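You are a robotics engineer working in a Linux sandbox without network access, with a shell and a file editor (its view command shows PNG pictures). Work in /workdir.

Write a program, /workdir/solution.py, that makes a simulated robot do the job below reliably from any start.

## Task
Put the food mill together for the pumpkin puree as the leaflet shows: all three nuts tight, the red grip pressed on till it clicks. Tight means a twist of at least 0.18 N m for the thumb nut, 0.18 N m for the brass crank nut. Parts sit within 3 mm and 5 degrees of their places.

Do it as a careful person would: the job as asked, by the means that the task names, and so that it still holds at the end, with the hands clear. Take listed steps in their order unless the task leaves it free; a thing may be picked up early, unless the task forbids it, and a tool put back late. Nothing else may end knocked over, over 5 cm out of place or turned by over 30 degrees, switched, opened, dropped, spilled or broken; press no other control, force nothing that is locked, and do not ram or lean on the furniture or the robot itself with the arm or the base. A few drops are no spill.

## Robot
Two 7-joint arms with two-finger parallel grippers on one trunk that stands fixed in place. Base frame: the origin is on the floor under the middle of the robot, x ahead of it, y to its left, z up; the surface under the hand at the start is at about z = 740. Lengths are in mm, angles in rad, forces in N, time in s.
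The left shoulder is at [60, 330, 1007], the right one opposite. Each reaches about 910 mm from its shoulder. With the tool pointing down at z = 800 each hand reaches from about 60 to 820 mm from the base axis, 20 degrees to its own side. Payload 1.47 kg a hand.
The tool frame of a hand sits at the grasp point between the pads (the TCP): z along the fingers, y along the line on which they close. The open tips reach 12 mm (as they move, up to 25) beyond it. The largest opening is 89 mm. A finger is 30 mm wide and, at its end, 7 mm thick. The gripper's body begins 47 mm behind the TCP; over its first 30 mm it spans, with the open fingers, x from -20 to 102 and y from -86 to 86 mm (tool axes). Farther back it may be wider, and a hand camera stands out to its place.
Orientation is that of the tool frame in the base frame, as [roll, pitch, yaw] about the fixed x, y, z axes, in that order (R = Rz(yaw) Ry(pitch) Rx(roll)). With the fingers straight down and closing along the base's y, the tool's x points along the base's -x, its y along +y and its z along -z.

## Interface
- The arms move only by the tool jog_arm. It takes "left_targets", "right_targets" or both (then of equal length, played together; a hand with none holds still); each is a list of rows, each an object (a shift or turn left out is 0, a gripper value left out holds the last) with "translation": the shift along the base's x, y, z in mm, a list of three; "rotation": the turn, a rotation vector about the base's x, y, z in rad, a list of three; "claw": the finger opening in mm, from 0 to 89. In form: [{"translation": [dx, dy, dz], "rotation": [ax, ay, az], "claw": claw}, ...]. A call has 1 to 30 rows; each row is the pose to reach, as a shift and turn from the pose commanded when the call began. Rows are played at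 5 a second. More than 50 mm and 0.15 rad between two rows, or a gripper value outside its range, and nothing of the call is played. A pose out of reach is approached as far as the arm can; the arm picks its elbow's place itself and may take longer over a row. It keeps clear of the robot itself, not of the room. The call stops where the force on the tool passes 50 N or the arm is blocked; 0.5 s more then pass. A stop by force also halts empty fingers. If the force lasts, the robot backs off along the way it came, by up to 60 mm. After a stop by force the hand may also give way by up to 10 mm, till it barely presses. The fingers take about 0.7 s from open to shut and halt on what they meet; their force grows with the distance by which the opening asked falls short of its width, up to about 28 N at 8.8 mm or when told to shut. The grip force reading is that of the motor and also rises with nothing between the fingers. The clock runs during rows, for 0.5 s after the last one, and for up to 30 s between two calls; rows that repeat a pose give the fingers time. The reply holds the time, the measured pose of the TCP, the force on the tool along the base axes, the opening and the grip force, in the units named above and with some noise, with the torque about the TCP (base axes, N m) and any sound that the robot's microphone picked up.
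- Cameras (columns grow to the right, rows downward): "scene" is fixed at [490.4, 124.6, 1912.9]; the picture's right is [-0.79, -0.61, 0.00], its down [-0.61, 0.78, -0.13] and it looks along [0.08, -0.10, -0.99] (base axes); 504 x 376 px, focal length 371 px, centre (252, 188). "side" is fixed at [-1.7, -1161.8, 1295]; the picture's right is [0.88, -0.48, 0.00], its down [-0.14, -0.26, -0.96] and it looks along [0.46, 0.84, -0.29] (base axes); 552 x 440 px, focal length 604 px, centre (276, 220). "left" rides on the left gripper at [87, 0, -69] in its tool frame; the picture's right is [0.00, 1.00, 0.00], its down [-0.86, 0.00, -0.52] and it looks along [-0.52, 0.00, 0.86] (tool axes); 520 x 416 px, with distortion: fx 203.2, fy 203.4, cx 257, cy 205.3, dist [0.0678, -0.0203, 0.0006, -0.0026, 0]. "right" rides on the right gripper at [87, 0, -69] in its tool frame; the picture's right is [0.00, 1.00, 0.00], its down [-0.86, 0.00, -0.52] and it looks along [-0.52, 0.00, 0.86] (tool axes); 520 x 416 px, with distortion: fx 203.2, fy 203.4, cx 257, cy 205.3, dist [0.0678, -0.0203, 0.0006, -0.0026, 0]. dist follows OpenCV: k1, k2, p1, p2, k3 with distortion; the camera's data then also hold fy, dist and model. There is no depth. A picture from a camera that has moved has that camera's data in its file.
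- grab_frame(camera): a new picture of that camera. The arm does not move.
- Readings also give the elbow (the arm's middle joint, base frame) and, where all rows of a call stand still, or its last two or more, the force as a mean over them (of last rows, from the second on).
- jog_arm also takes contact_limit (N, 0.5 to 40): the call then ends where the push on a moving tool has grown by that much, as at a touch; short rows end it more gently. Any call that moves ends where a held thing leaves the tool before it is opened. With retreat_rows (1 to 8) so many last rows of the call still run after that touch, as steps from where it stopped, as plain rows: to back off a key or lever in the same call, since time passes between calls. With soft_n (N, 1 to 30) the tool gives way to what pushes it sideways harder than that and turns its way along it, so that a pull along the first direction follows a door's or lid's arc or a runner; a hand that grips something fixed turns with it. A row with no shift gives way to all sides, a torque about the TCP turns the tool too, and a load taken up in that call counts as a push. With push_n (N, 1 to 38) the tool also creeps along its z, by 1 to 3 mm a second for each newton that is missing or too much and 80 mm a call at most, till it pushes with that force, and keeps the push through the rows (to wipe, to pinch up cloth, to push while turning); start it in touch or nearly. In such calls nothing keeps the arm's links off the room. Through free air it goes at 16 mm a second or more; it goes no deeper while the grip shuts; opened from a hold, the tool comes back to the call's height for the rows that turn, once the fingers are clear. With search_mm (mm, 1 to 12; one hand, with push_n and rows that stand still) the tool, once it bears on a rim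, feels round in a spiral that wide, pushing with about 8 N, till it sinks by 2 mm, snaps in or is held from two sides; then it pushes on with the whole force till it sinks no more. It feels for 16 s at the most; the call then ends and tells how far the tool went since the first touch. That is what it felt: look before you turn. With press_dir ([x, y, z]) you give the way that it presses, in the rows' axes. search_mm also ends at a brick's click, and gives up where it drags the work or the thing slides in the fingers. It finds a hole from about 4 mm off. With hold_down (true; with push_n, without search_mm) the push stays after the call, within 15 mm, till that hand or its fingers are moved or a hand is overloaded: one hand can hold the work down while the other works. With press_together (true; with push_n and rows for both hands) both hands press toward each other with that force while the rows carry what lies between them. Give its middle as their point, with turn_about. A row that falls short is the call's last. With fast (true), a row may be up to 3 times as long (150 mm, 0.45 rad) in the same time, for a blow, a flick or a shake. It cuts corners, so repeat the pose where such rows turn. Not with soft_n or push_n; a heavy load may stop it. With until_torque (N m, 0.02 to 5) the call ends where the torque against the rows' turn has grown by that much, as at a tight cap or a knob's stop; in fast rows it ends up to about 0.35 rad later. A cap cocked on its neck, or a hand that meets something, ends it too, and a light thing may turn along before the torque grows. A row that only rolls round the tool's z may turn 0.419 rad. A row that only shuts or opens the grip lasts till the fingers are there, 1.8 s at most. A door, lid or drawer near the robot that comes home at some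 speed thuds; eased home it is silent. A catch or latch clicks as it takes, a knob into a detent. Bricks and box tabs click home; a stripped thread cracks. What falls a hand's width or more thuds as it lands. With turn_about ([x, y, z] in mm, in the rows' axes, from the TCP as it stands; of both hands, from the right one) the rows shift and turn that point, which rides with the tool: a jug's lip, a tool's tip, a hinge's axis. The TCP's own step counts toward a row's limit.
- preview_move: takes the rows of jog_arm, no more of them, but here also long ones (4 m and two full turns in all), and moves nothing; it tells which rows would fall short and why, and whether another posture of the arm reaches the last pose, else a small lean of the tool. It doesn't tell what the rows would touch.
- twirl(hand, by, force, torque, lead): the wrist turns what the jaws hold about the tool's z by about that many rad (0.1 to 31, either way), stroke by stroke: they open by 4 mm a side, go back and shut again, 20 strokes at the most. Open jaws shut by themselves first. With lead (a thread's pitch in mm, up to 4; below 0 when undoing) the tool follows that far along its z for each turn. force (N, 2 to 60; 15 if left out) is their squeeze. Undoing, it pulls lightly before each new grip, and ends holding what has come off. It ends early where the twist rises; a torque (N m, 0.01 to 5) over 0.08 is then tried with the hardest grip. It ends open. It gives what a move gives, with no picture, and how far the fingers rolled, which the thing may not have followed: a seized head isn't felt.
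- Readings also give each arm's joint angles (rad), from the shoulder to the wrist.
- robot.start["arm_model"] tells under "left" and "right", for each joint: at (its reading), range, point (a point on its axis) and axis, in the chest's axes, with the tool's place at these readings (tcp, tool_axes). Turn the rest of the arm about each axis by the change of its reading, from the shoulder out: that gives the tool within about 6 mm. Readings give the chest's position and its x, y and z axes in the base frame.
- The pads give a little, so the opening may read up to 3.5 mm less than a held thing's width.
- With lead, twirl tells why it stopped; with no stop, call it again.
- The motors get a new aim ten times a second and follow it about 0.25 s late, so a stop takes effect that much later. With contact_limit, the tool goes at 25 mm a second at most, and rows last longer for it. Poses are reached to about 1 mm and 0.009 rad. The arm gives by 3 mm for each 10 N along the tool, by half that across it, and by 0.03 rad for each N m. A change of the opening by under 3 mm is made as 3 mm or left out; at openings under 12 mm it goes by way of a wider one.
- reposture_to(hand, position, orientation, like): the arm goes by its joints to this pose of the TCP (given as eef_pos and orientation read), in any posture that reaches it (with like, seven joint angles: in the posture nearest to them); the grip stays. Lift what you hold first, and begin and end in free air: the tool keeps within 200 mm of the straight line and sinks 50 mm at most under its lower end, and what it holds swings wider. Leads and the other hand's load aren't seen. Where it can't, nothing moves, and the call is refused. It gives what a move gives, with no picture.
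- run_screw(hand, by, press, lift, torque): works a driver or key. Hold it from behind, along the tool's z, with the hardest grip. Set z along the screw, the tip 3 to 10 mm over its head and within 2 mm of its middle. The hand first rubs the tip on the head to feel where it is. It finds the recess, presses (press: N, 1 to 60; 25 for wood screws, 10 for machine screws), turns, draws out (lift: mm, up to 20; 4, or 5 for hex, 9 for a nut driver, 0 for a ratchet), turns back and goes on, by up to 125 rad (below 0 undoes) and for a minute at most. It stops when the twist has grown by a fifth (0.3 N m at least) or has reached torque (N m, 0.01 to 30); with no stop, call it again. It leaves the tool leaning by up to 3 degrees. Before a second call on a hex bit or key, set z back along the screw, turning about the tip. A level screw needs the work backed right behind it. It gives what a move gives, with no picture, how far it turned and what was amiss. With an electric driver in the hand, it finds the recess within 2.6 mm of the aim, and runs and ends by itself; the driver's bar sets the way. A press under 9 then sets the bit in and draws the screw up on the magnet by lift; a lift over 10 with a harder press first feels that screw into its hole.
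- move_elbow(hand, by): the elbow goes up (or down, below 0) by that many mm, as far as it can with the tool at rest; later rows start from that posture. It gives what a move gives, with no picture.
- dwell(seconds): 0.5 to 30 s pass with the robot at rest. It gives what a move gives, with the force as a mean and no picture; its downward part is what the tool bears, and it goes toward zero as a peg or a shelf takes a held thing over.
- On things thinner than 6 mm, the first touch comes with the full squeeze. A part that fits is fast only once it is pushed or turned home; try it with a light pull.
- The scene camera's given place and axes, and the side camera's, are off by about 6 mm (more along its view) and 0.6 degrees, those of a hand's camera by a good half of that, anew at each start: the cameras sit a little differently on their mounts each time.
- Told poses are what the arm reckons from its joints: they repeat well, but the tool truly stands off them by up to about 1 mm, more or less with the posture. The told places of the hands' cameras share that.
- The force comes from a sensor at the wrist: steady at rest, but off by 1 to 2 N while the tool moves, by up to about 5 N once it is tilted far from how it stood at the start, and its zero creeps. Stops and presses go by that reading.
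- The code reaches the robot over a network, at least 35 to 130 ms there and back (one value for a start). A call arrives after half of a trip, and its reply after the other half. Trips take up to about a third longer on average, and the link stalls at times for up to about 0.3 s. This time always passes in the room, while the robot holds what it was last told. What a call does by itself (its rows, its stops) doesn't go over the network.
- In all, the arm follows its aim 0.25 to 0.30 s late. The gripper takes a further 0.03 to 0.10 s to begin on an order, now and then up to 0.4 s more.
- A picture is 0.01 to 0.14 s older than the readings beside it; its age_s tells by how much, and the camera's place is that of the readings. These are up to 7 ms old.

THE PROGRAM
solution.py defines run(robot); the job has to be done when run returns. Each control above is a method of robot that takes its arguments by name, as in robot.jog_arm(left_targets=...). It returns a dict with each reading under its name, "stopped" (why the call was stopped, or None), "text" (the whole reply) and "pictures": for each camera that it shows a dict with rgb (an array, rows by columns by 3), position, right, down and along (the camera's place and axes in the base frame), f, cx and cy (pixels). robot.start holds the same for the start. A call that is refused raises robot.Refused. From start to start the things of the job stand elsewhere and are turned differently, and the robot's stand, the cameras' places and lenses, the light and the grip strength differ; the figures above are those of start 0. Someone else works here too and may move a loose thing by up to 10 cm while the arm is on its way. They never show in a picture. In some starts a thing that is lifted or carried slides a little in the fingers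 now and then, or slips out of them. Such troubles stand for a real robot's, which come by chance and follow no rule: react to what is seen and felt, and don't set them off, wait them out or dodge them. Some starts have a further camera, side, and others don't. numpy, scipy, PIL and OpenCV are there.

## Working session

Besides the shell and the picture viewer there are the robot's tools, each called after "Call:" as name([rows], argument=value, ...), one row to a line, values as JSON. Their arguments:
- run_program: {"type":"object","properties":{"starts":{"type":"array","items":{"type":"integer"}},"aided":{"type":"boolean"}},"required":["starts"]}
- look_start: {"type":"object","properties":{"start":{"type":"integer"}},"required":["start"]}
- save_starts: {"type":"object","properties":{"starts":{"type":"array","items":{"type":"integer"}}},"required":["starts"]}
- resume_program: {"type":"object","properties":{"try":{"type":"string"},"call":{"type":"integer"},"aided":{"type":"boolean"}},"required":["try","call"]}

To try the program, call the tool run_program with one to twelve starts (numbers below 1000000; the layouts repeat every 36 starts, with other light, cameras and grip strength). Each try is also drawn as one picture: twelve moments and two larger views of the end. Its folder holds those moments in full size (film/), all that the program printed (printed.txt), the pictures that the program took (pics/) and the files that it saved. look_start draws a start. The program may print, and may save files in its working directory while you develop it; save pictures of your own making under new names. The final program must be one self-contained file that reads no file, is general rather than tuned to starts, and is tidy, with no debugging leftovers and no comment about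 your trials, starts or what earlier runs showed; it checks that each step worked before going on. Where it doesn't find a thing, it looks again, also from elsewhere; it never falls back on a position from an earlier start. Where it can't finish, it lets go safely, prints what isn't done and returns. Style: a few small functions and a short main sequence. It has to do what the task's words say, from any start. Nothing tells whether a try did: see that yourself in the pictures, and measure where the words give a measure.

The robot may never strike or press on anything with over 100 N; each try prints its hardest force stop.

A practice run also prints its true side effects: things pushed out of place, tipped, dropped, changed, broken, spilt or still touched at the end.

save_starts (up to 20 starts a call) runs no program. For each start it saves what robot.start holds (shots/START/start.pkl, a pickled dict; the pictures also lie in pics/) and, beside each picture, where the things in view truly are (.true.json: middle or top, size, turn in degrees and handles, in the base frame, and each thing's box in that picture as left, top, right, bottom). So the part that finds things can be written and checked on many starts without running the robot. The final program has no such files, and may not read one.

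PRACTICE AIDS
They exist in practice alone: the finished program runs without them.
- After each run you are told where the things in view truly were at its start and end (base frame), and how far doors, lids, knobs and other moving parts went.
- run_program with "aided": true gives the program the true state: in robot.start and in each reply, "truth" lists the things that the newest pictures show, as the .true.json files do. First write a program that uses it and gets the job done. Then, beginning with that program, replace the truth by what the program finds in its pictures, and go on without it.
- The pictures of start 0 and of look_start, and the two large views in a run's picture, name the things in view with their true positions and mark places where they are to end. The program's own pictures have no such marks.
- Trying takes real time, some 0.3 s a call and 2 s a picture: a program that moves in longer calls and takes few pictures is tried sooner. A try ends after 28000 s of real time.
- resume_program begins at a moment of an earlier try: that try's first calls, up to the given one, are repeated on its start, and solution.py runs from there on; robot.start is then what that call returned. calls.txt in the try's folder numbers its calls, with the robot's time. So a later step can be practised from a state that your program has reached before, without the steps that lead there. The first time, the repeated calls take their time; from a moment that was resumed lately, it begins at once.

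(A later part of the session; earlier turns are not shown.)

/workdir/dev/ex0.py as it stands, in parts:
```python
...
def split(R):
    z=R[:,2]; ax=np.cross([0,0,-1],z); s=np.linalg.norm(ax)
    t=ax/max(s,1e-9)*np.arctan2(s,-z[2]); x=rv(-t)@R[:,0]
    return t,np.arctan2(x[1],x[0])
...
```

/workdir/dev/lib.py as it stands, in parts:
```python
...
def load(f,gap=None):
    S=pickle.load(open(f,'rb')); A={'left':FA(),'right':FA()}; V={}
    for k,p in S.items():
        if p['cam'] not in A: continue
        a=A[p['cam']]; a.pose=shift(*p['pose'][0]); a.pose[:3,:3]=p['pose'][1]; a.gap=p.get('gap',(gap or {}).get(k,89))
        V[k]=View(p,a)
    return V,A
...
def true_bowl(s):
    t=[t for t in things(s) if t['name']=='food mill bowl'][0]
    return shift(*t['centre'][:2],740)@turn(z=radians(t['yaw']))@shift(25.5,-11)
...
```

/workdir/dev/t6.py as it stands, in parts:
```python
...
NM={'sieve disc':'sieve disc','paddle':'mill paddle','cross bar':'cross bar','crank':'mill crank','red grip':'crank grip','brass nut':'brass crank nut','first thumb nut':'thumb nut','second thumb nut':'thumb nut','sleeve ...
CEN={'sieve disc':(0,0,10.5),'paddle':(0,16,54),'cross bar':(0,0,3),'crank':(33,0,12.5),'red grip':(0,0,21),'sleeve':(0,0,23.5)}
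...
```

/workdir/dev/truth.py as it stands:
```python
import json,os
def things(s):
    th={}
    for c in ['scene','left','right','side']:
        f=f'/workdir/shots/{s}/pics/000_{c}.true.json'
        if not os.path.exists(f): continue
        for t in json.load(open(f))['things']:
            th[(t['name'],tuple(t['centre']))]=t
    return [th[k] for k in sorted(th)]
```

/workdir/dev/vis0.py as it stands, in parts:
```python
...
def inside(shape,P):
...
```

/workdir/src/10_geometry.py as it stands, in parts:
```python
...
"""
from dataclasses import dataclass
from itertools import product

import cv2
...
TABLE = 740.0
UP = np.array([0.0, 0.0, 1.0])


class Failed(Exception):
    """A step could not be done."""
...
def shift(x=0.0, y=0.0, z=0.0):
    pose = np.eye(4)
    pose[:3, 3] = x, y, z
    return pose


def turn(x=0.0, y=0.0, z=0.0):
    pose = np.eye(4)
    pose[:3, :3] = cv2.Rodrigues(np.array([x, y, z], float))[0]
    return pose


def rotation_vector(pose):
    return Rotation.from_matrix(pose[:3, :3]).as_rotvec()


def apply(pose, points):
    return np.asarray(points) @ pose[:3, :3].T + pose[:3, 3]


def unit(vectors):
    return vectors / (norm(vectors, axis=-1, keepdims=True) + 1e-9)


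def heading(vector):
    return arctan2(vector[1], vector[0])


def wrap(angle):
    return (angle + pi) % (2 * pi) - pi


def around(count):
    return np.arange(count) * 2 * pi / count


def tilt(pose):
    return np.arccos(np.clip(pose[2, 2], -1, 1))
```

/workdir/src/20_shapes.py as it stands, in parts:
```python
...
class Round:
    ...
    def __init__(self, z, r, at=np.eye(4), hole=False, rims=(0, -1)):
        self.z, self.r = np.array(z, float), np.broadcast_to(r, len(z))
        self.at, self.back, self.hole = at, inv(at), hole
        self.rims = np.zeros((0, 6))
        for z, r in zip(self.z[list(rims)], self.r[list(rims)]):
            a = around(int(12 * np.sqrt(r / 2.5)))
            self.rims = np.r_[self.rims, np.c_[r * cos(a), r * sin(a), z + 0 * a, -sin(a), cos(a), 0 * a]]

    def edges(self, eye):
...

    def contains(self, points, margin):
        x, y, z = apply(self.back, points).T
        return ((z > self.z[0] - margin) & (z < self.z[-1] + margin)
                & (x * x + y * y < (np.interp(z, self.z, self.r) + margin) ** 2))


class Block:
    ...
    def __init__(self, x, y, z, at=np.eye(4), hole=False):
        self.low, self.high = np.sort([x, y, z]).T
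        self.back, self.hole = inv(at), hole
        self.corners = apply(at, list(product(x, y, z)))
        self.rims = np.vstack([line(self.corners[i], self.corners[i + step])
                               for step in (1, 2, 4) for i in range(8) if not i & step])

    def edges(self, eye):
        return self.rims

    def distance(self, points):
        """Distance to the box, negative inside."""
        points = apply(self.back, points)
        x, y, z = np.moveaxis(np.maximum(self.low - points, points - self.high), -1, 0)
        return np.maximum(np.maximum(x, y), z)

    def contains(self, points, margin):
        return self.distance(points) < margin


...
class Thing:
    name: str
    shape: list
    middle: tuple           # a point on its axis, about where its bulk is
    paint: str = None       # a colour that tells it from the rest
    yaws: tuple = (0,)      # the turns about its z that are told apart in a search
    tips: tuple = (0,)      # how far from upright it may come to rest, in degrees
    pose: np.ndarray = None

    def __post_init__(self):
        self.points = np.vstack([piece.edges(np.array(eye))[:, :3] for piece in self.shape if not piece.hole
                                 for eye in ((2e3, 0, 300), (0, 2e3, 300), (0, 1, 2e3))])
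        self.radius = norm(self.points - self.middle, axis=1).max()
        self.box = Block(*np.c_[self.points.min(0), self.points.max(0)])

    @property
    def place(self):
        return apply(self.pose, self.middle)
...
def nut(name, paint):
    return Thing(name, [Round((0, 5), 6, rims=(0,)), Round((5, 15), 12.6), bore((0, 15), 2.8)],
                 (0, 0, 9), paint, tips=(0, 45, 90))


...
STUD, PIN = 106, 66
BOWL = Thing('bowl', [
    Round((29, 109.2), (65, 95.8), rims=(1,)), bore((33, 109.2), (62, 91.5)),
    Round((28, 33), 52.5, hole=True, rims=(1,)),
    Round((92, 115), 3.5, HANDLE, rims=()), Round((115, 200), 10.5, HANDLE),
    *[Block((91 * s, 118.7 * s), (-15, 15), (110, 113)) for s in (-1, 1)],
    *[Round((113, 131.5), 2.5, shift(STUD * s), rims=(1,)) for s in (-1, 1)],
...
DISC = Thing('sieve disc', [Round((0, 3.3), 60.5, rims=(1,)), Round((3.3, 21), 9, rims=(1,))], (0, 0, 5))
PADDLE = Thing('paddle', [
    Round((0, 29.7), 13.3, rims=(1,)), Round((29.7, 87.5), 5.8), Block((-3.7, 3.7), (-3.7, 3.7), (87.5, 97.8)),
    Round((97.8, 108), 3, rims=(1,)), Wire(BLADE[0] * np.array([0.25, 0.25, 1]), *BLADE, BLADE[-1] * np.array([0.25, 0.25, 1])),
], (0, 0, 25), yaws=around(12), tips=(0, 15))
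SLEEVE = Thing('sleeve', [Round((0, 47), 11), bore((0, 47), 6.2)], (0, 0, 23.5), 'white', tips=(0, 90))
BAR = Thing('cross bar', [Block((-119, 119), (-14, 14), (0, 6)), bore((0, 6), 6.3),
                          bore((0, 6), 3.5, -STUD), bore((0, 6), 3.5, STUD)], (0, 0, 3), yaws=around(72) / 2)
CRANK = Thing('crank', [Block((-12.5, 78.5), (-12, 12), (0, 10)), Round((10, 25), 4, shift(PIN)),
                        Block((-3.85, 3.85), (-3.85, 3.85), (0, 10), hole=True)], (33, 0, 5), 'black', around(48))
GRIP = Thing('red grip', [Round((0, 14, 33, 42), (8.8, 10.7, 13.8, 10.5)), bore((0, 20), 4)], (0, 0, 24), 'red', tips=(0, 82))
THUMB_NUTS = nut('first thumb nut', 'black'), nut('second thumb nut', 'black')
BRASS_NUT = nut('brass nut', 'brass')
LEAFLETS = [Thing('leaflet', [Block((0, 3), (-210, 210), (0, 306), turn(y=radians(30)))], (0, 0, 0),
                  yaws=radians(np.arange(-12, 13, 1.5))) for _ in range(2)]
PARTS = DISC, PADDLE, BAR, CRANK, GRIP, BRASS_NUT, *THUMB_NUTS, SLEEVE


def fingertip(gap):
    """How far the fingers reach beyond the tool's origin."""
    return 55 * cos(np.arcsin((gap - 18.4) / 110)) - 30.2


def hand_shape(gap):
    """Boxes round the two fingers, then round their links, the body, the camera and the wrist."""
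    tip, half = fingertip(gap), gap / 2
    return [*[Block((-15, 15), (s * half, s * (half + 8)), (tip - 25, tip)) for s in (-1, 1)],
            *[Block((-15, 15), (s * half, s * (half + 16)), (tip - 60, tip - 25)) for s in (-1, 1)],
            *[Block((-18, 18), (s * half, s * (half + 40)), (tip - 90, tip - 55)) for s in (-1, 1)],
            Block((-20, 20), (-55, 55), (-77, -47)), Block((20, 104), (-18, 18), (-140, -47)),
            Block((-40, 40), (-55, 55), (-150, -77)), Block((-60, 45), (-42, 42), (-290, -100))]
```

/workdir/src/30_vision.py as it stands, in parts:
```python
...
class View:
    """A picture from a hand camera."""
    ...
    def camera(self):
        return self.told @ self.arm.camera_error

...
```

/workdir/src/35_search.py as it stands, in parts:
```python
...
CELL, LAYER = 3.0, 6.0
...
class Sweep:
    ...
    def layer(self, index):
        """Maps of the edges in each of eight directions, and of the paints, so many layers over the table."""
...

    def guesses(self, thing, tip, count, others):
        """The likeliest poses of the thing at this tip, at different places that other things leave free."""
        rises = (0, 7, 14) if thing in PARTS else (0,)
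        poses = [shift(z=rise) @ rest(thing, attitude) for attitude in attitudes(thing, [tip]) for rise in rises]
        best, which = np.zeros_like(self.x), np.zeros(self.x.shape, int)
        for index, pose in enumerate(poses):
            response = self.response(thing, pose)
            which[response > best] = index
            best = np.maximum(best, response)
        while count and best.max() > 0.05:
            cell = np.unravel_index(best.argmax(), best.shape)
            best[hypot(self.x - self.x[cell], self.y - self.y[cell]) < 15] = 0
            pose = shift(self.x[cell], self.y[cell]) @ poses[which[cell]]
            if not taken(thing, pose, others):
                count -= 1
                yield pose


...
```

```bash
cd /workdir; cp -r src src_old1; python3 - <<'E'
import re
p='src/10_geometry.py'; s=open(p).read()
s=s.replace("from dataclasses import dataclass\n","from dataclasses import dataclass\nfrom functools import lru_cache\n")
s=s.replace("UP = np.array([0.0, 0.0, 1.0])\n","UP = np.array([0.0, 0.0, 1.0])\nDOWN = np.diag([1.0, -1.0, -1.0, 1.0])\n")
s=s.replace("""    return np.asarray(points) @ pose[:3, :3].T + pose[:3, 3]
""","""    \"\"\"Moves points by a pose, or by each of a stack of poses.\"\"\"
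    origin = pose[:3, 3] if pose.ndim == 2 else pose[:, None, :3, 3]
    return np.asarray(points) @ pose[..., :3, :3].swapaxes(-1, -2) + origin
""")
s=s.replace("return arctan2(vector[1], vector[0])","return arctan2(vector[..., 1], vector[..., 0])")
s=s.replace("""def tilt(pose):
    return np.arccos(np.clip(pose[2, 2], -1, 1))
""","""def spread(low, high, step):
    return np.linspace(low, high, 2 + int(abs(high - low) / step))


def tilt(pose):
    return np.arccos(np.clip(pose[..., 2, 2], -1, 1))


def twist(pose):
    \"\"\"The heading of its x once it is set upright by the shortest way.\"\"\"
    x, z = pose[..., :3, 0], pose[..., :3, 2]
    return heading(x - z * x[..., 2:] / (1 + z[..., 2:] + 1e-9))
""")
open(p,'w').write(s)
p='src/20_shapes.py'; s=open(p).read()
s=s.replace("""    def contains(self, points, margin):
        x, y, z = apply(self.back, points).T
""","""    def skin(self, step):
        rings = [(z, np.interp(z, self.z, self.r)) for z in spread(self.z[0], self.z[-1], step)]
        rings += [(self.z[-1], r) for r in np.arange(0, self.r[-1], step) if self.r[-1] < 70]
        return apply(self.at, [(r * cos(a), r * sin(a), z) for z, r in rings for a in spread(0, 2 * pi, step / (r + 2))])

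    def contains(self, points, margin):
        x, y, z = apply(self.back, points).T
""")
s=s.replace("""        self.back, self.hole = inv(at), hole
        self.corners""","""        self.at, self.back, self.hole = at, inv(at), hole
        self.corners""")
s=s.replace("""    def distance(self, points):
        \"\"\"Distance to the box, negative inside.\"\"\"
        points = apply(self.back, points)
        x, y, z = np.moveaxis(np.maximum(self.low - points, points - self.high), -1, 0)
        return np.maximum(np.maximum(x, y), z)

    def contains(self, points, margin):
        return self.distance(points) < margin
""","""    def skin(self, step):
        points = np.array(list(product(*(spread(*ends, step) for ends in zip(self.low, self.high)))))
        return apply(self.at, points[((points == self.low) | (points == self.high)).any(1)])

    def contains(self, points, margin):
        points = apply(self.back, points)
        x, y, z = np.moveaxis(np.maximum(self.low - points, points - self.high), -1, 0)
        return np.maximum(np.maximum(x, y), z) < margin
""")
s=s.replace("""        return self.rims

    def contains(self, points, margin):
        return np.zeros""","""        return self.rims

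    def skin(self, step):
        return self.rims[:, :3]

    def contains(self, points, margin):
        return np.zeros""")
s=s.replace("""        self.points = np.vstack([piece.edges(np.array(eye))[:, :3] for piece in self.shape if not piece.hole
                                 for eye in ((2e3, 0, 300), (0, 2e3, 300), (0, 1, 2e3))])
""","""        self.points = np.vstack([piece.skin(4) for piece in self.shape if not piece.hole])
""")
s=s.replace("def hand_shape(gap):","@lru_cache\ndef hand_shape(gap):")
open(p,'w').write(s)
E
cat > src/40_arm.py <<'E'
# ---------------------------------------------------------------- arms

REACH = 646             # from the shoulder to the wrist joint
GIVE = 0.55             # how far the tool gives way for each newton


def hand_pose(place, yaw, lean=0.0):
    """The tool at place, with its camera toward yaw and its fingers leaning that way from straight down."""
    return shift(*place) @ turn(z=yaw) @ turn(y=-lean) @ DOWN


@lru_cache
def hand_points(gap):
    """Points on the hand, those on the pads first; and how many these are."""
    skins = [block.skin(step) for block, step in zip(hand_shape(gap), (8, 8, 11, 11, 14, 14, 14, 14, 20, 25))]
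    return np.vstack(skins).astype(np.float32), len(skins[0]) + len(skins[1])


class Ground:
    """The heights of some points over the table, as they are when widened by each of three margins."""
    MARGINS = 2, 6, 14

    def __init__(self, points):
        heights = np.zeros((700, 1000), np.float32)
        np.maximum.at(heights, self.cells(points), points[:, 2])
        self.maps = {m: cv2.dilate(heights, cv2.getStructuringElement(cv2.MORPH_ELLIPSE, (m + 1, m + 1))) + m / 2
                     for m in self.MARGINS}

    @staticmethod
    def cells(points):
        return (np.clip(points[..., 0] / 2 + 0.5, 0, 699).astype(int),
                np.clip(points[..., 1] / 2 + 500.5, 0, 999).astype(int))

    def overlaps(self, points):
        """For each margin, how far the points would have to rise to be clear."""
        cells = self.cells(points)
        return [(self.maps[m][cells] - points[..., 2]).max(-1) for m in self.MARGINS]


def known(*but):
    return [thing for thing in (BOWL, *LEAFLETS, *PARTS) if thing.pose is not None and thing not in but]


def points_of(things):
    return np.vstack([np.zeros((1, 3)), *[apply(thing.pose, thing.points) for thing in things]])


class Arm:
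    """An arm with its hand and camera. load is the part in its fingers, and held that part's pose in the tool."""

    def __init__(self, robot, side):
        self.robot, self.side = robot, side
        model = robot.start['arm_model'][side]
        self.shoulder = np.add(robot.start['chest position'], model['point'][0])
        self.roll_sense = -np.sign(np.dot(model['axis'][6], model['tool_axes'][2]))
        self.home = hand_pose((370, 1.25 * self.shoulder[1], 1020), 0)
        self.camera_error = np.eye(4)
        self.load = self.held = self.other = None
        self.read(robot.start)

    def read(self, reply):
        def reading(name):
            return np.array(reply[f'{self.side}_{name}'])
        self.pose = shift(*reading('eef_pos'))
        self.pose[:3, :3] = Rotation.from_euler('xyz', reading('orientation')).as_matrix()
        self.gap, self.force, self.text = float(reading('finger_gap')), reading('wrist_force'), reply['text']
        self.roll = self.roll_sense * reading('joint angles')[6]

    def look(self):
        return View(self.robot.grab_frame(camera=self.side)['pictures'][self.side], self)

    def wrist(self, poses):
        """Where the wrist joint is with the tool at these poses."""
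        along = poses[..., :3, 2]
        behind = poses[..., :3, 3] - 247 * along
        inward = self.shoulder - behind
        return behind + 76 * unit(inward - along * (inward * along).sum(-1, keepdims=True))

    def stretch(self, poses):
        return norm(self.wrist(poses) - self.shoulder, axis=-1)

    def outward(self, poses):
        return heading(poses[..., :3, 3] - self.shoulder)

    def coordinates(self, pose, roll=0.0):
        """Place, lean and yaw of a tool pose, with the yaw counted as the wrist would roll to it."""
        near = self.outward(pose) + roll
        yaw = near + wrap(twist(pose @ DOWN) - near)
        return np.r_[pose[:3, 3], rotation_vector(pose @ DOWN @ turn(z=-yaw))[:2], yaw]

    def line(self, start, end, step=45):
        """Poses from start to end, a row apart."""
        a, b = self.coordinates(start, self.roll if start is self.pose else 0), self.coordinates(end)
        count = 1 + int(max(norm((b - a)[:3]) / step, (norm((b - a)[3:5]) + abs(b - a)[5]) / 0.14))
        return [shift(*c[:3]) @ turn(*c[3:5]) @ turn(z=c[5]) @ DOWN for c in np.linspace(a, b, count + 1)[1:]]

    def play(self, poses, claws=None, **options):
        """Plays tool poses as rows, with a finger opening for each; tells why it stopped, if it did."""
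        claws = np.broadcast_to(claws, len(poses))
        for first in range(0, len(poses), 30):
            rows = [{'translation': (pose - self.pose)[:3, 3].tolist(),
                     'rotation': rotation_vector(pose @ inv(self.pose)).tolist(),
                     **({} if claw is None else {'claw': float(claw)})}
                    for pose, claw in zip(poses[first:first + 30], claws[first:])]
            reply = self.robot.jog_arm(**{f'{self.side}_targets': rows}, **options)
            self.read(reply)
            if reply['stopped']:
                return reply['stopped']

    def follow(self, poses, claw=None):
        """Moves through free air, and makes sure that the tool and its load have arrived."""
        stopped = self.play([*poses, poses[-1]], claw)
        self.check_load()
        miss = inv(poses[-1]) @ self.pose
        if norm(miss[:3, 3]) > 4 or norm(rotation_vector(miss)) > 0.04:
            raise Failed(f'the {self.side} hand fell short ({stopped or "out of reach"})')

    def move(self, target, claw=None):
        self.follow(self.line(self.pose, target), claw)

    def feel(self, target, limit=4):
        """Moves slowly toward the target; tells whether it touched something on the way."""
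        touched = self.play([*self.line(self.pose, target, 20), target], contact_limit=limit)
        self.check_load()
        return bool(touched)

    def travel(self, target, claw=None):
        """Moves to the target up, over and down, clear of all things; the other arm makes room first."""
        self.other.park()
        ground, points = Ground(points_of(known(self.load))), hand_points(89)[0]
        if self.load:
            points = np.vstack([points, apply(self.held, self.load.points)])
        over = [self.pose, *self.line(self.pose, target)]
        rises = [max(ground.overlaps(placed)[-1] + 15, TABLE + 85 - placed[:, 2].min(), 0)
                 for placed in apply(np.array(over), points)]
        rises = np.array(rises) + [pose[2, 3] for pose in over]
        poses = [self.pose]
        for index, pose in enumerate(over):
            height = min(rises[:index + 3].max(), rises[max(index - 2, 0):].max())
            pose = shift(z=height - pose[2, 3]) @ pose
            while self.stretch(pose) > REACH + 2:
                pose = shift(*2 * unit((self.shoulder - pose[:3, 3]) * (1, 1, 0))) @ pose
            poses += self.steps(poses[-1], pose)
        self.follow([*poses[1:], *self.steps(poses[-1], target)], claw)

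    @staticmethod
    def steps(start, end):
        """The pose end, after as many others as it takes to bridge the distance to it."""
        way = (start - end)[:3, 3]
        count = 1 + int(norm(way) / 48)
        return [shift(*way * k / count) @ end for k in range(count - 1, -1, -1)]

    def park(self):
        if self.other.other and norm((self.pose - self.home)[:3, 3]) > 100:
            self.travel(self.home)

    def check_load(self):
        if self.load and self.gap < HOLDS[self.load].width - 5:
            part, self.load = self.load, None
            part.pose = self.pose @ self.held
            raise Failed(f'the {part.name} slipped out of the fingers')

    def shut_on(self, width):
        """Shuts the fingers; tells whether they met something of that width."""
        self.play([self.pose] * 2, 0)
        return -4.5 < self.gap - width < 2.5

    def let_go(self, claw, rest=0.0):
        """Eases off the push that the tool has beyond the force rest, then opens the fingers."""
        eased = shift(z=np.clip(GIVE * (self.force[2] - rest), 0, 20)) @ self.pose
        self.play([eased] * 4, [None, None, claw, claw])
        self.load = None
E
```

```text
(no output)
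```

```bash
cd /workdir; cat > src/40_arm.py <<'E'
# ---------------------------------------------------------------- arms

REACH = 646             # from the shoulder to the wrist joint
GIVE = 0.55             # how far the tool gives way for each newton


def hand_pose(place, yaw, lean=0.0):
    """The tool at place, with its camera toward yaw and its fingers leaning that way from straight down."""
    return shift(*place) @ turn(z=yaw) @ turn(y=-lean) @ DOWN


@lru_cache
def hand_points(gap):
    """Points on the pads, and points on the rest of the hand."""
    skins = [block.skin(step) for block, step in zip(hand_shape(gap), (8, 8, 11, 11, 14, 14, 14, 14, 20, 25))]
    return np.vstack(skins[:2]), np.vstack(skins[2:])


def known(*but):
    return [thing for thing in THINGS if thing.pose is not None and thing not in but]


class Ground:
    """A map of the heights of things, and of further points, widened by each of three margins."""
    MARGINS = 2, 6, 14

    def __init__(self, things, points=np.zeros((1, 3))):
        points = np.vstack([points, *[apply(thing.pose, thing.points) for thing in things]])
        heights = np.zeros((700, 1000), np.float32)
        np.maximum.at(heights, self.cells(points), points[:, 2])
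        self.maps = [cv2.dilate(heights, cv2.getStructuringElement(cv2.MORPH_ELLIPSE, (m + 1, m + 1))) + m / 2
                     for m in self.MARGINS]

    @staticmethod
    def cells(points):
        return (np.clip(points[..., 0] / 2 + 0.5, 0, 699).astype(int),
                np.clip(points[..., 1] / 2 + 500.5, 0, 999).astype(int))

    def overlaps(self, points):
        """For each margin, how far the points would have to rise to be clear."""
        cells = self.cells(points)
        return [(heights[cells] - points[..., 2]).max(-1) for heights in self.maps]


class Arm:
    """An arm with its hand and camera. load is the part in its fingers, and held that part's pose in the tool."""

    def __init__(self, robot, side):
        self.robot, self.side = robot, side
        model = robot.start['arm_model'][side]
        self.shoulder = np.add(robot.start['chest position'], model['point'][0])
        self.roll_sense = -np.sign(np.dot(model['axis'][6], model['tool_axes'][2]))
        self.home = hand_pose((370, 1.25 * self.shoulder[1], 1020), 0)
        self.camera_error = np.eye(4)
        self.load = self.held = self.other = None
        self.read(robot.start)

    def read(self, reply):
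        def reading(name):
            return np.array(reply[f'{self.side}_{name}'])
        self.pose = shift(*reading('eef_pos'))
        self.pose[:3, :3] = Rotation.from_euler('xyz', reading('orientation')).as_matrix()
        self.gap, self.force, self.text = float(reading('finger_gap')), reading('wrist_force'), reply['text']
        self.roll = self.roll_sense * reading('joint angles')[6]
        if self.load:
            self.load.pose = self.pose @ self.held

    def look(self):
        return View(self.robot.grab_frame(camera=self.side)['pictures'][self.side], self)

    def wrist(self, poses):
        """Where the wrist joint is with the tool at these poses."""
        along = poses[..., :3, 2]
        behind = poses[..., :3, 3] - 247 * along
        inward = self.shoulder - behind
        return behind + 76 * unit(inward - along * (inward * along).sum(-1, keepdims=True))

    def stretch(self, poses):
        return norm(self.wrist(poses) - self.shoulder, axis=-1)

    def outward(self, poses):
        return heading(poses[..., :3, 3] - self.shoulder)

    def coordinates(self, pose, roll=0.0):
        """Place, lean and yaw of a tool pose, with the yaw counted as the wrist would roll to it."""
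        near = self.outward(pose) + roll
        yaw = near + wrap(twist(pose @ DOWN) - near)
        return np.r_[pose[:3, 3], rotation_vector(pose @ DOWN @ turn(z=-yaw))[:2], yaw]

    def way_to(self, target, step=45):
        """Poses from here to the target, a row apart."""
        a, b = self.coordinates(self.pose, self.roll), self.coordinates(target)
        count = 1 + int(max(norm((b - a)[:3]) / step, (norm((b - a)[3:5]) + abs(b - a)[5]) / 0.14))
        return [shift(*c[:3]) @ turn(*c[3:5]) @ turn(z=c[5]) @ DOWN for c in np.linspace(a, b, count + 1)[1:]]

    def play(self, poses, claws=None, **options):
        """Plays tool poses as rows, with one finger opening or one for each; tells why it stopped, if it did."""
        claws = np.broadcast_to(claws, len(poses))
        for first in range(0, len(poses), 30):
            rows = [{'translation': (pose - self.pose)[:3, 3].tolist(),
                     'rotation': rotation_vector(pose @ inv(self.pose)).tolist(),
                     **({} if claw is None else {'claw': float(claw)})}
                    for pose, claw in zip(poses[first:first + 30], claws[first:])]
            reply = self.robot.jog_arm(**{f'{self.side}_targets': rows}, **options)
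            self.read(reply)
            self.check_load()
            if reply['stopped']:
                return reply['stopped']

    def check_load(self):
        if self.load and self.gap < HOLDS[self.load].width - 5:
            part, self.load = self.load, None
            part.pose = None
            raise Failed(f'the {part.name} slipped out of the fingers')

    def follow(self, poses, claws=None):
        """Moves through free air, and makes sure that the tool has arrived."""
        stopped = self.play([*poses, poses[-1]], claws)
        miss = inv(poses[-1]) @ self.pose
        if norm(miss[:3, 3]) > 4 or norm(rotation_vector(miss)) > 0.04:
            raise Failed(f'the {self.side} hand fell short ({stopped or "out of reach"})')

    def feel(self, target, limit=4):
        """Moves slowly toward the target; tells whether it touched something on the way."""
        return bool(self.play([*self.way_to(target, 3.5), target], contact_limit=limit))

    def travel(self, target, claw=None, alone=True):
        """Moves up, over all things and down to the target. To be alone, it has the other arm make room first."""
        if alone:
            self.other.park()
        way = np.array([self.pose, *self.way_to(target)])
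        load = [apply(self.held, self.load.points[::5])] if self.load else []
        points = apply(way, np.vstack([*hand_points(20), *hand_points(89), *load]))
        rises = np.maximum(Ground(known(self.load)).overlaps(points)[-1] + 15, TABLE + 85 - points[..., 2].min(1))
        heights = way[:, 2, 3] + np.maximum(rises, 0)
        poses = [self.pose]
        for index, pose in enumerate(way):
            pose = shift(z=min(heights[:index + 3].max(), heights[max(index - 2, 0):].max()) - pose[2, 3]) @ pose
            while self.stretch(pose) > REACH + 2:
                pose = shift(*2 * unit((self.shoulder - pose[:3, 3]) * (1, 1, 0))) @ pose
            poses += bridge(poses[-1], pose)
            if index == 0:
                risen = len(poses)
        poses = [*poses[1:risen], *poses[risen - 1:], poses[-1], *bridge(poses[-1], target)]
        self.follow(poses, [None] * risen + [claw] * (len(poses) + 1 - risen))

    def park(self):
        if norm((self.pose - self.home)[:3, 3]) > 20:
            self.travel(self.home, 89, alone=False)

    def shut_on(self, width):
        """Shuts the fingers; tells whether they met something of that width."""
        self.play([self.pose] * 2, 0)
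        return -4.5 < self.gap - width < 2.5

    def let_go(self, claw, rest):
        """Eases off the push beyond the force that it reads at rest, then opens the fingers."""
        self.load = None
        eased = shift(z=np.clip(GIVE * (self.force[2] - rest), 0, 20)) @ self.pose
        self.play([eased] * 3, [None, claw, claw])


def bridge(start, end):
    """The pose end, after as many others as it takes to cover the distance to it in rows."""
    back = (start - end)[:3, 3]
    count = 1 + int(norm(back) / 48)
    return [shift(*back * k / count) @ end for k in range(count - 1, -1, -1)]
E
cat > src/50_plan.py <<'E'
# ---------------------------------------------------------------- planning

@dataclass
class Hold:
    """The ways to grip a part."""
    width: float
    zone: tuple                     # the stretch of its z that the pads are to bear on
    levels: tuple                   # how high over its bottom the fingers may end
    pitches: range                  # how far the fingers may lean off its z, in degrees
    spins: tuple = tuple(around(24))
    offsets: tuple = (0,)           # along its x

    @property
    def opening(self):
        return round(self.width + 18)

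    def grasp(self, level, pitch, spin=0.0, offset=0.0):
        """A tool pose in the part's frame."""
        hand = hand_pose((offset, 0, 0), spin, radians(pitch)) @ shift(z=9 - fingertip(self.width))
        return shift(z=level - self.lowest(hand, round(self.width))) @ hand

    @staticmethod
    def lowest(hand, gap):
        return min(apply(hand, pad.corners)[:, 2].min() for pad in hand_shape(gap)[:2])

    def grasps(self, pose, floor):
        """The grasps of the part at this pose that keep off the floor, and how poorly each of them bears."""
        for level, pitch, spin, offset in product(self.levels, self.pitches, self.spins, self.offsets):
            hand = pose @ self.grasp(level, pitch, spin, offset)
            up = UP - hand[:3, 1] * hand[2, 1]
            if hand[2, 2] > 0 or up[2] < 0.3:
                continue
            lowest = min(self.lowest(hand, gap) for gap in (round(self.width), self.opening))
            grasp = inv(pose) @ shift(*up / up[2] * max(floor + 0.8 - lowest, 0)) @ hand
            x, _, z = apply(inv(grasp), np.linspace((offset, 0, self.zone[0]), (offset, 0, self.zone[1]), 20)).T
            bears = np.mean((abs(x) < 14) & (abs(fingertip(self.width) - 12.5 - z) < 12))
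            poorly = max(1 - bears * max(np.ptp(self.zone) / 9, 1), 0)
            if poorly < 0.6:
                yield grasp, 2 * poorly + 0.004 * abs(offset - self.offsets[0])


@dataclass
class Seat:
    """Where a part goes."""
    host: Thing
    x: float                        # along the host's x
    height: float                   # of its bottom over the table
    entry: float                    # how far above that it first meets the mill
    spins: tuple = tuple(around(24))

    @property
    def pose(self):
        x, y, _ = apply(self.host.pose, (self.x, 0, TABLE + self.height + self.entry - self.host.pose[2, 3]))
        return shift(x, y, TABLE + self.height) @ turn(z=twist(self.host.pose))


NUT_HOLD = Hold(25.2, (5, 15), (2.5, -1), range(-88, 89, 8))
PIN_HOLD = Hold(8, (12, 25), (13,), range(48, 81, 8), offsets=(PIN,))
HOLDS = {DISC: Hold(18, (5, 21), (10, 6), range(-24, 25, 8)),
         PADDLE: Hold(11.6, (62, 87), (62,), range(-24, 49, 8)),
         SLEEVE: Hold(22, (20, 47), (28, 18), range(-72, 73, 8)),
         BAR: Hold(28, (0, 6), (0.8,), range(-15, 16, 5), (0, pi), (0, -20, 20, -40, 40)),
         CRANK: Hold(24, (0, 10), (2,), range(-24, 25, 8), (0, pi), (30, 18, 42)),
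         GRIP: Hold(27.6, (28, 38), (20,), range(-88, 89, 8)),
         **dict.fromkeys((*THUMB_NUTS, BRASS_NUT), NUT_HOLD)}
SEATS = {DISC: Seat(BOWL, 0, 33, 0),
         PADDLE: Seat(DISC, 0, 36.3, 18, (0,)),
         SLEEVE: Seat(PADDLE, 0, 66, 78),
         BAR: Seat(BOWL, 0, 113.4, 31, (0, pi)),
         THUMB_NUTS[0]: Seat(BOWL, STUD, 126.8, 5),
         THUMB_NUTS[1]: Seat(BOWL, -STUD, 126.8, 5),
         CRANK: Seat(PADDLE, 0, 123.5, 21, (0,)),
         BRASS_NUT: Seat(PADDLE, 0, 139, 5),
         GRIP: Seat(CRANK, PIN, 135, 13.5)}
TIGHT_HEIGHTS = {**dict.fromkeys(THUMB_NUTS, 120), BRASS_NUT: 133}
APPROACH = shift(z=-55)


def effort(arm, poses, ground, gap, rise=0.0):
    """How awkward each tool pose is; infinite where it or the pose so much above is out of reach, or it hits something."""
    lean, outward = tilt(poses @ DOWN), arm.outward(poses)
    roll = abs(wrap(twist(poses @ DOWN) - outward))
    sideways = sin(lean) * sin(heading(poses[:, :3, 2]) - outward)
    stretch = np.maximum(arm.stretch(poses), arm.stretch(shift(z=rise) @ poses))
    cost = (0.3 * lean + 0.6 * lean ** 2 + 0.4 * sideways ** 2 + 0.03 * roll ** 2 + np.maximum(-poses[:, 2, 0], 0)
            + 0.2 * stretch / REACH + 0.03 * np.maximum(stretch + 8 - REACH, 0))
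    able = (stretch < REACH) & (roll < 2.45) & (lean < 1.55) & (norm(arm.wrist(poses)[:, :2], axis=1) > 230)
    if able.any():
        pads, rest = (apply(poses[able], points) for points in hand_points(gap))
        wrist = (poses[able, :3, 3] - 247 * poses[able, :3, 2] - np.outer(45 + 76 * sin(lean[able]), UP))[:, None]
        rest = np.hstack([rest, wrist + [(x, y, 0) for x, y in product((-25, 0, 25), repeat=2)]])
        hits, close, near = (overlap > 0 for overlap in ground.overlaps(np.hstack([pads, rest])))
        low = rest[:, len(hand_points(gap)[1]) // 8:, 2].min(1) - TABLE
        cost[able] += np.where(hits | (low < 18), np.inf, close + 0.3 * near + np.maximum(50 - low, 0) / 50)
    return np.where(able, cost, np.inf)


def plan_carry(arms, part, goals, rise, sweep, avoid):
    """The cheapest way to take the part to one of the goals: its cost, the arm, the grasp and the goal.

    Grasps whose fingers close along one of the directions in avoid are shunned.
    """
    hold, ground, best = HOLDS[part], Ground(known(part)), (np.inf,)
    floor = max(apply(part.pose, part.points)[:, 2].min(), TABLE)
    grasps, costs = map(np.array, zip(*hold.grasps(part.pose, floor)))
    hands = part.pose @ grasps
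    costs += sweep.clutter(apply(hands, hand_points(hold.opening)[0]), floor)
    costs += sum(2 * (hands[:, :3, 1] @ direction) ** 8 for direction in avoid)
    for arm in arms:
        picks = costs + np.maximum(*(effort(arm, hands @ back, ground, hold.opening, 40) for back in (np.eye(4), APPROACH)))
        for index in picks.argsort():
            if picks[index] >= best[0]:
                break
            totals = picks[index] + effort(arm, goals @ grasps[index], ground, hold.opening, rise)
            if totals.min() < best[0]:
                best = totals.min(), arm, grasps[index], goals[totals.argmin()]
    return best


def stopovers(part, tip, sweep):
    """Poses at this tip on a free spot of the table that both arms reach, from which the part is easy to mount."""
    ground, seat, goals = Ground(known(part)), SEATS[part], []
    spots = np.array([shift(x, y) for x, y in product(range(420, 561, 15), range(-210, 211, 15))])
    room = np.array([(r * cos(a), r * sin(a), TABLE) for r in range(0, 50, 4) for a in around(48)])
    for toward in (-pi / 2, -pi / 4, 0, pi / 4, pi / 2) if tip else (twist(seat.pose),):
        attitude = turn(z=toward) @ turn(y=radians(tip))
        covered = apply(spots, np.vstack([room, apply(rest(part, attitude), part.points[::4])]) * (1, 1, 0) + TABLE * UP)
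        costs = (10 * (ground.overlaps(covered)[-1] > 0) + sweep.clutter(covered, TABLE)
                 + norm(spots[:, :2, 3] - (470, 0), axis=1) / 1500)
        if costs.min() < 10:
            goals += [spots[costs.argmin()] @ rest(part, attitude @ turn(z=spin)) for spin in seat.spins]
    return np.array(goals).reshape(-1, 4, 4)


def turning_arc(arm, nut, ground):
    """The best run of free tool poses that grip the nut and go clockwise round it; and its worth."""
    base, best = shift(*nut.pose[:2, 3], TABLE + TIGHT_HEIGHTS[nut]), (0, None)
    for pitch in range(0, 33, 8):
        poses = np.array([base @ NUT_HOLD.grasp(3.5, pitch, arm.outward(base) + a) for a in np.arange(2.39, -2.4, -0.133)])
        blocked = effort(arm, poses, ground, NUT_HOLD.opening, 35) > 1.5
        for run in np.split(np.arange(len(poses)), np.flatnonzero(np.diff(blocked)) + 1):
            worth = np.sqrt(len(run)) * (1.3 if pitch == 0 else 1 - pitch / 100)
            if not blocked[run[0]] and len(run) > 4 and worth > best[0]:
                best = worth, poses[run]
    return best


def plan_steadying(arms):
    """Which arm holds the crank by its pin, at which pose, and the arc on which the other one turns the brass nut."""
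    hands = np.array([CRANK.pose @ grasp for grasp, _ in PIN_HOLD.grasps(CRANK.pose, TABLE)])
    ground, best = Ground(known()), (-np.inf,)
    for arm in arms:
        costs = np.maximum(*(effort(arm, hands @ back, ground, 30, 40) for back in (np.eye(4), APPROACH)))
        for hand, cost in zip(hands[costs < 3], costs[costs < 3]):
            body = apply(hand, np.vstack([block.skin(5) for block in hand_shape(30)]))
            worth, arc = turning_arc(arm.other, BRASS_NUT, Ground(known(), body + (0, 0, 6)))
            if worth and min(worth, 5) - cost > best[0]:
                best = min(worth, 5) - cost, arm, hand, arc
    return best[1:]
E
python3 - <<'E'
p='/workdir/src/20_shapes.py'; s=open(p).read()
s=s.replace("PARTS = DISC, PADDLE, BAR, CRANK, GRIP, BRASS_NUT, *THUMB_NUTS, SLEEVE\n","PARTS = DISC, PADDLE, BAR, CRANK, GRIP, BRASS_NUT, *THUMB_NUTS, SLEEVE\nTHINGS = BOWL, *LEAFLETS, *PARTS\n")
s=s.replace("    pose: np.ndarray = None\n","    pose: np.ndarray = None\n    mounted: bool = False\n")
open(p,'w').write(s)
p='/workdir/src/35_search.py'; s=open(p).read()
s=s.replace('''    def guesses(self''','''    def clutter(self, points, floor):
        """For each set of points, how strongly the edges of things that rise over the floor show under it."""
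        first = int((floor - TABLE) / LAYER + 1.4)
        strength = np.max([self.layer(first + k)[0] for k in range(3)], (0, 1))
        cells = (points[..., :2] - (self.x[0, 0], self.y[0, 0])) / CELL + 80.5
        i, j = np.moveaxis(np.clip(cells, 0, np.array(strength.shape) - 1).astype(int), -1, 0)
        return np.sqrt((strength[i, j] ** 4).mean(-1))

    def guesses(self''')
open(p,'w').write(s)
E
cat > dev/p1.py <<'E'
exec(open('/workdir/dev/lib.py').read())
exec(open('/workdir/dev/t6.py').read().split("def prep")[0].split('\n',1)[1])
class R: pass
class NoSweep:
    def clutter(s,p,f): return np.zeros(len(p))
def setup(s,rng):
    r=R(); r.start=pickle.load(open(f'/workdir/shots/{s}/start.pkl','rb')); arms=[Arm(r,'left'),Arm(r,'right')]
    arms[0].other,arms[1].other=arms[::-1]
    T=things(s); BOWL.pose=true_bowl(s); used=[]
    for t in PARTS:
        x=[x for x in T if x['name']==NM[t.name] and x not in used][0]; used.append(x)
        A=turn(z=radians(x['yaw'])) if x['tilt']<3 else turn(z=rng.uniform(0,7))@turn(y=radians(x['tilt']))@turn(z=rng.uniform(0,7))
        M=shift(*x['centre'])@A@shift(*-np.array(CEN.get(t.name,(0,0,7.5))))
        t.pose=shift(z=max(0,740-apply(M,t.points)[:,2].min()))@M
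    y0=BOWL.pose[1,3]+25; LEAFLETS[0].pose=shift(BOWL.pose[0,3]+160 if s!=35 else 775,y0); LEAFLETS[1].pose=shift(BOWL.pose[0,3]+168 if s!=35 else 783,y0-625)
    return arms
def desc(c,part):
    if len(c)<2: return 'NONE'
    q,arm,g,goal=c
    return '%s%.1f(%d>%d)'%(arm.side[0].upper(),q,np.degrees(tilt(part.pose@g@DOWN)),np.degrees(tilt(goal@g@DOWN)))
if __name__=='__main__':
  for s in map(int,sys.argv[1:]):
    arms=setup(s,np.random.default_rng(s)); t0=time.time(); o=[]
    for t in (DISC,PADDLE,SLEEVE,BAR,*THUMB_NUTS,CRANK,BRASS_NUT,GRIP):
        se=SEATS[t]; goals=np.array([se.pose@turn(z=a) for a in se.spins]); d=t.name.split()[-1][:3]+' '
        for k in range(3):
            c=plan_carry(arms,t,goals,se.entry+25,NoSweep(),[]); d+=desc(c,t)
            if c[0]<3.5: break
            for tip in (0,t.tips[-1]):
                G=stopovers(t,tip,NoSweep()); c=plan_carry(arms,t,G,40,NoSweep(),[]) if len(G) and (tip or t is not GRIP) else (np.inf,)
                if c[0]<4: break
            d+='/via%d '%tip+desc(c,t)+' '
            if len(c)<2: d+='!!!!!'; break
            t.pose=c[3]
        t.pose=se.pose
        if t in TIGHT_HEIGHTS:
            w,arc,a=max(((*turning_arc(a,t,Ground(known(t))),a) for a in arms),key=lambda x:x[0]); d+=' arc%s%d/%d'%(a.side[0],len(arc),np.degrees(tilt(arc[0]@DOWN))+.5)
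            t.pose=shift(*t.pose[:2,3],740+TIGHT_HEIGHTS[t])
        if t is BRASS_NUT:
            p=plan_steadying(arms); d+=' hold %s lean%d az%d arc%d/%d'%(p[0].side[0],np.degrees(tilt(p[1]@DOWN))+.5,np.degrees(heading(p[1][:3,2])),len(p[2]),np.degrees(tilt(p[2][0]@DOWN))+.5) if p else ' NOHOLD'
        o.append(d)
    print(s,' | '.join(o),'%.0fs'%(time.time()-t0),flush=True)
E
export OMP_NUM_THREADS=1 OPENBLAS_NUM_THREADS=1; python3 dev/p1.py 0 14 & python3 dev/p1.py 20 35; wait
```

```text
20 dis R0.7(7>7) | pad R0.3(0>0) | sle R0.9(7>7) | bar NONE/via0 L1.4(0>0) R1.5(0>0) | nut R1.4(24>23) arcr37/0 | nut R0.7(0>0) arcl37/0 | cra NONE/via0 L1.5(0>0) R1.2(0>0) | nut R0.6(0>0) arcr37/0 hold l lean80 az14 arc7/0 | gri L2.3(21>64) 10s
0 dis L0.7(7>7) | pad R0.3(0>0) | sle R0.6(0>0) | bar L1.2(0>0) | nut R0.7(0>0) arcr37/0 | nut R0.6(0>0) arcl37/0 | cra L1.3(0>0) | nut R0.6(0>0) arcl37/0 hold r lean72 az74 arc23/0 | gri L3.4(11>72) 12s
35 dis L0.6(7>7) | pad R0.4(18>0) | sle R0.6(0>0) | bar L1.1(0>0) | nut R0.6(0>0) arcl37/0 | nut R0.8(7>7) arcl37/0 | cra L1.3(13>0) | nut R0.9(16>15) arcl37/0 hold l lean80 az-98 arc7/0 | gri L2.2(18>72) 10s
14 dis L0.7(7>7) | pad R1.0(18>24) | sle R1.7(40>40) | bar L1.2(0>0) | nut L0.9(16>15) arcr18/16 | nut R1.4(32>32) arcl37/0 | cra L1.8(7>7) | nut L0.7(8>7) arcl23/8 hold r lean80 az74 arc23/8 | gri L2.7(5>88) 9s
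```

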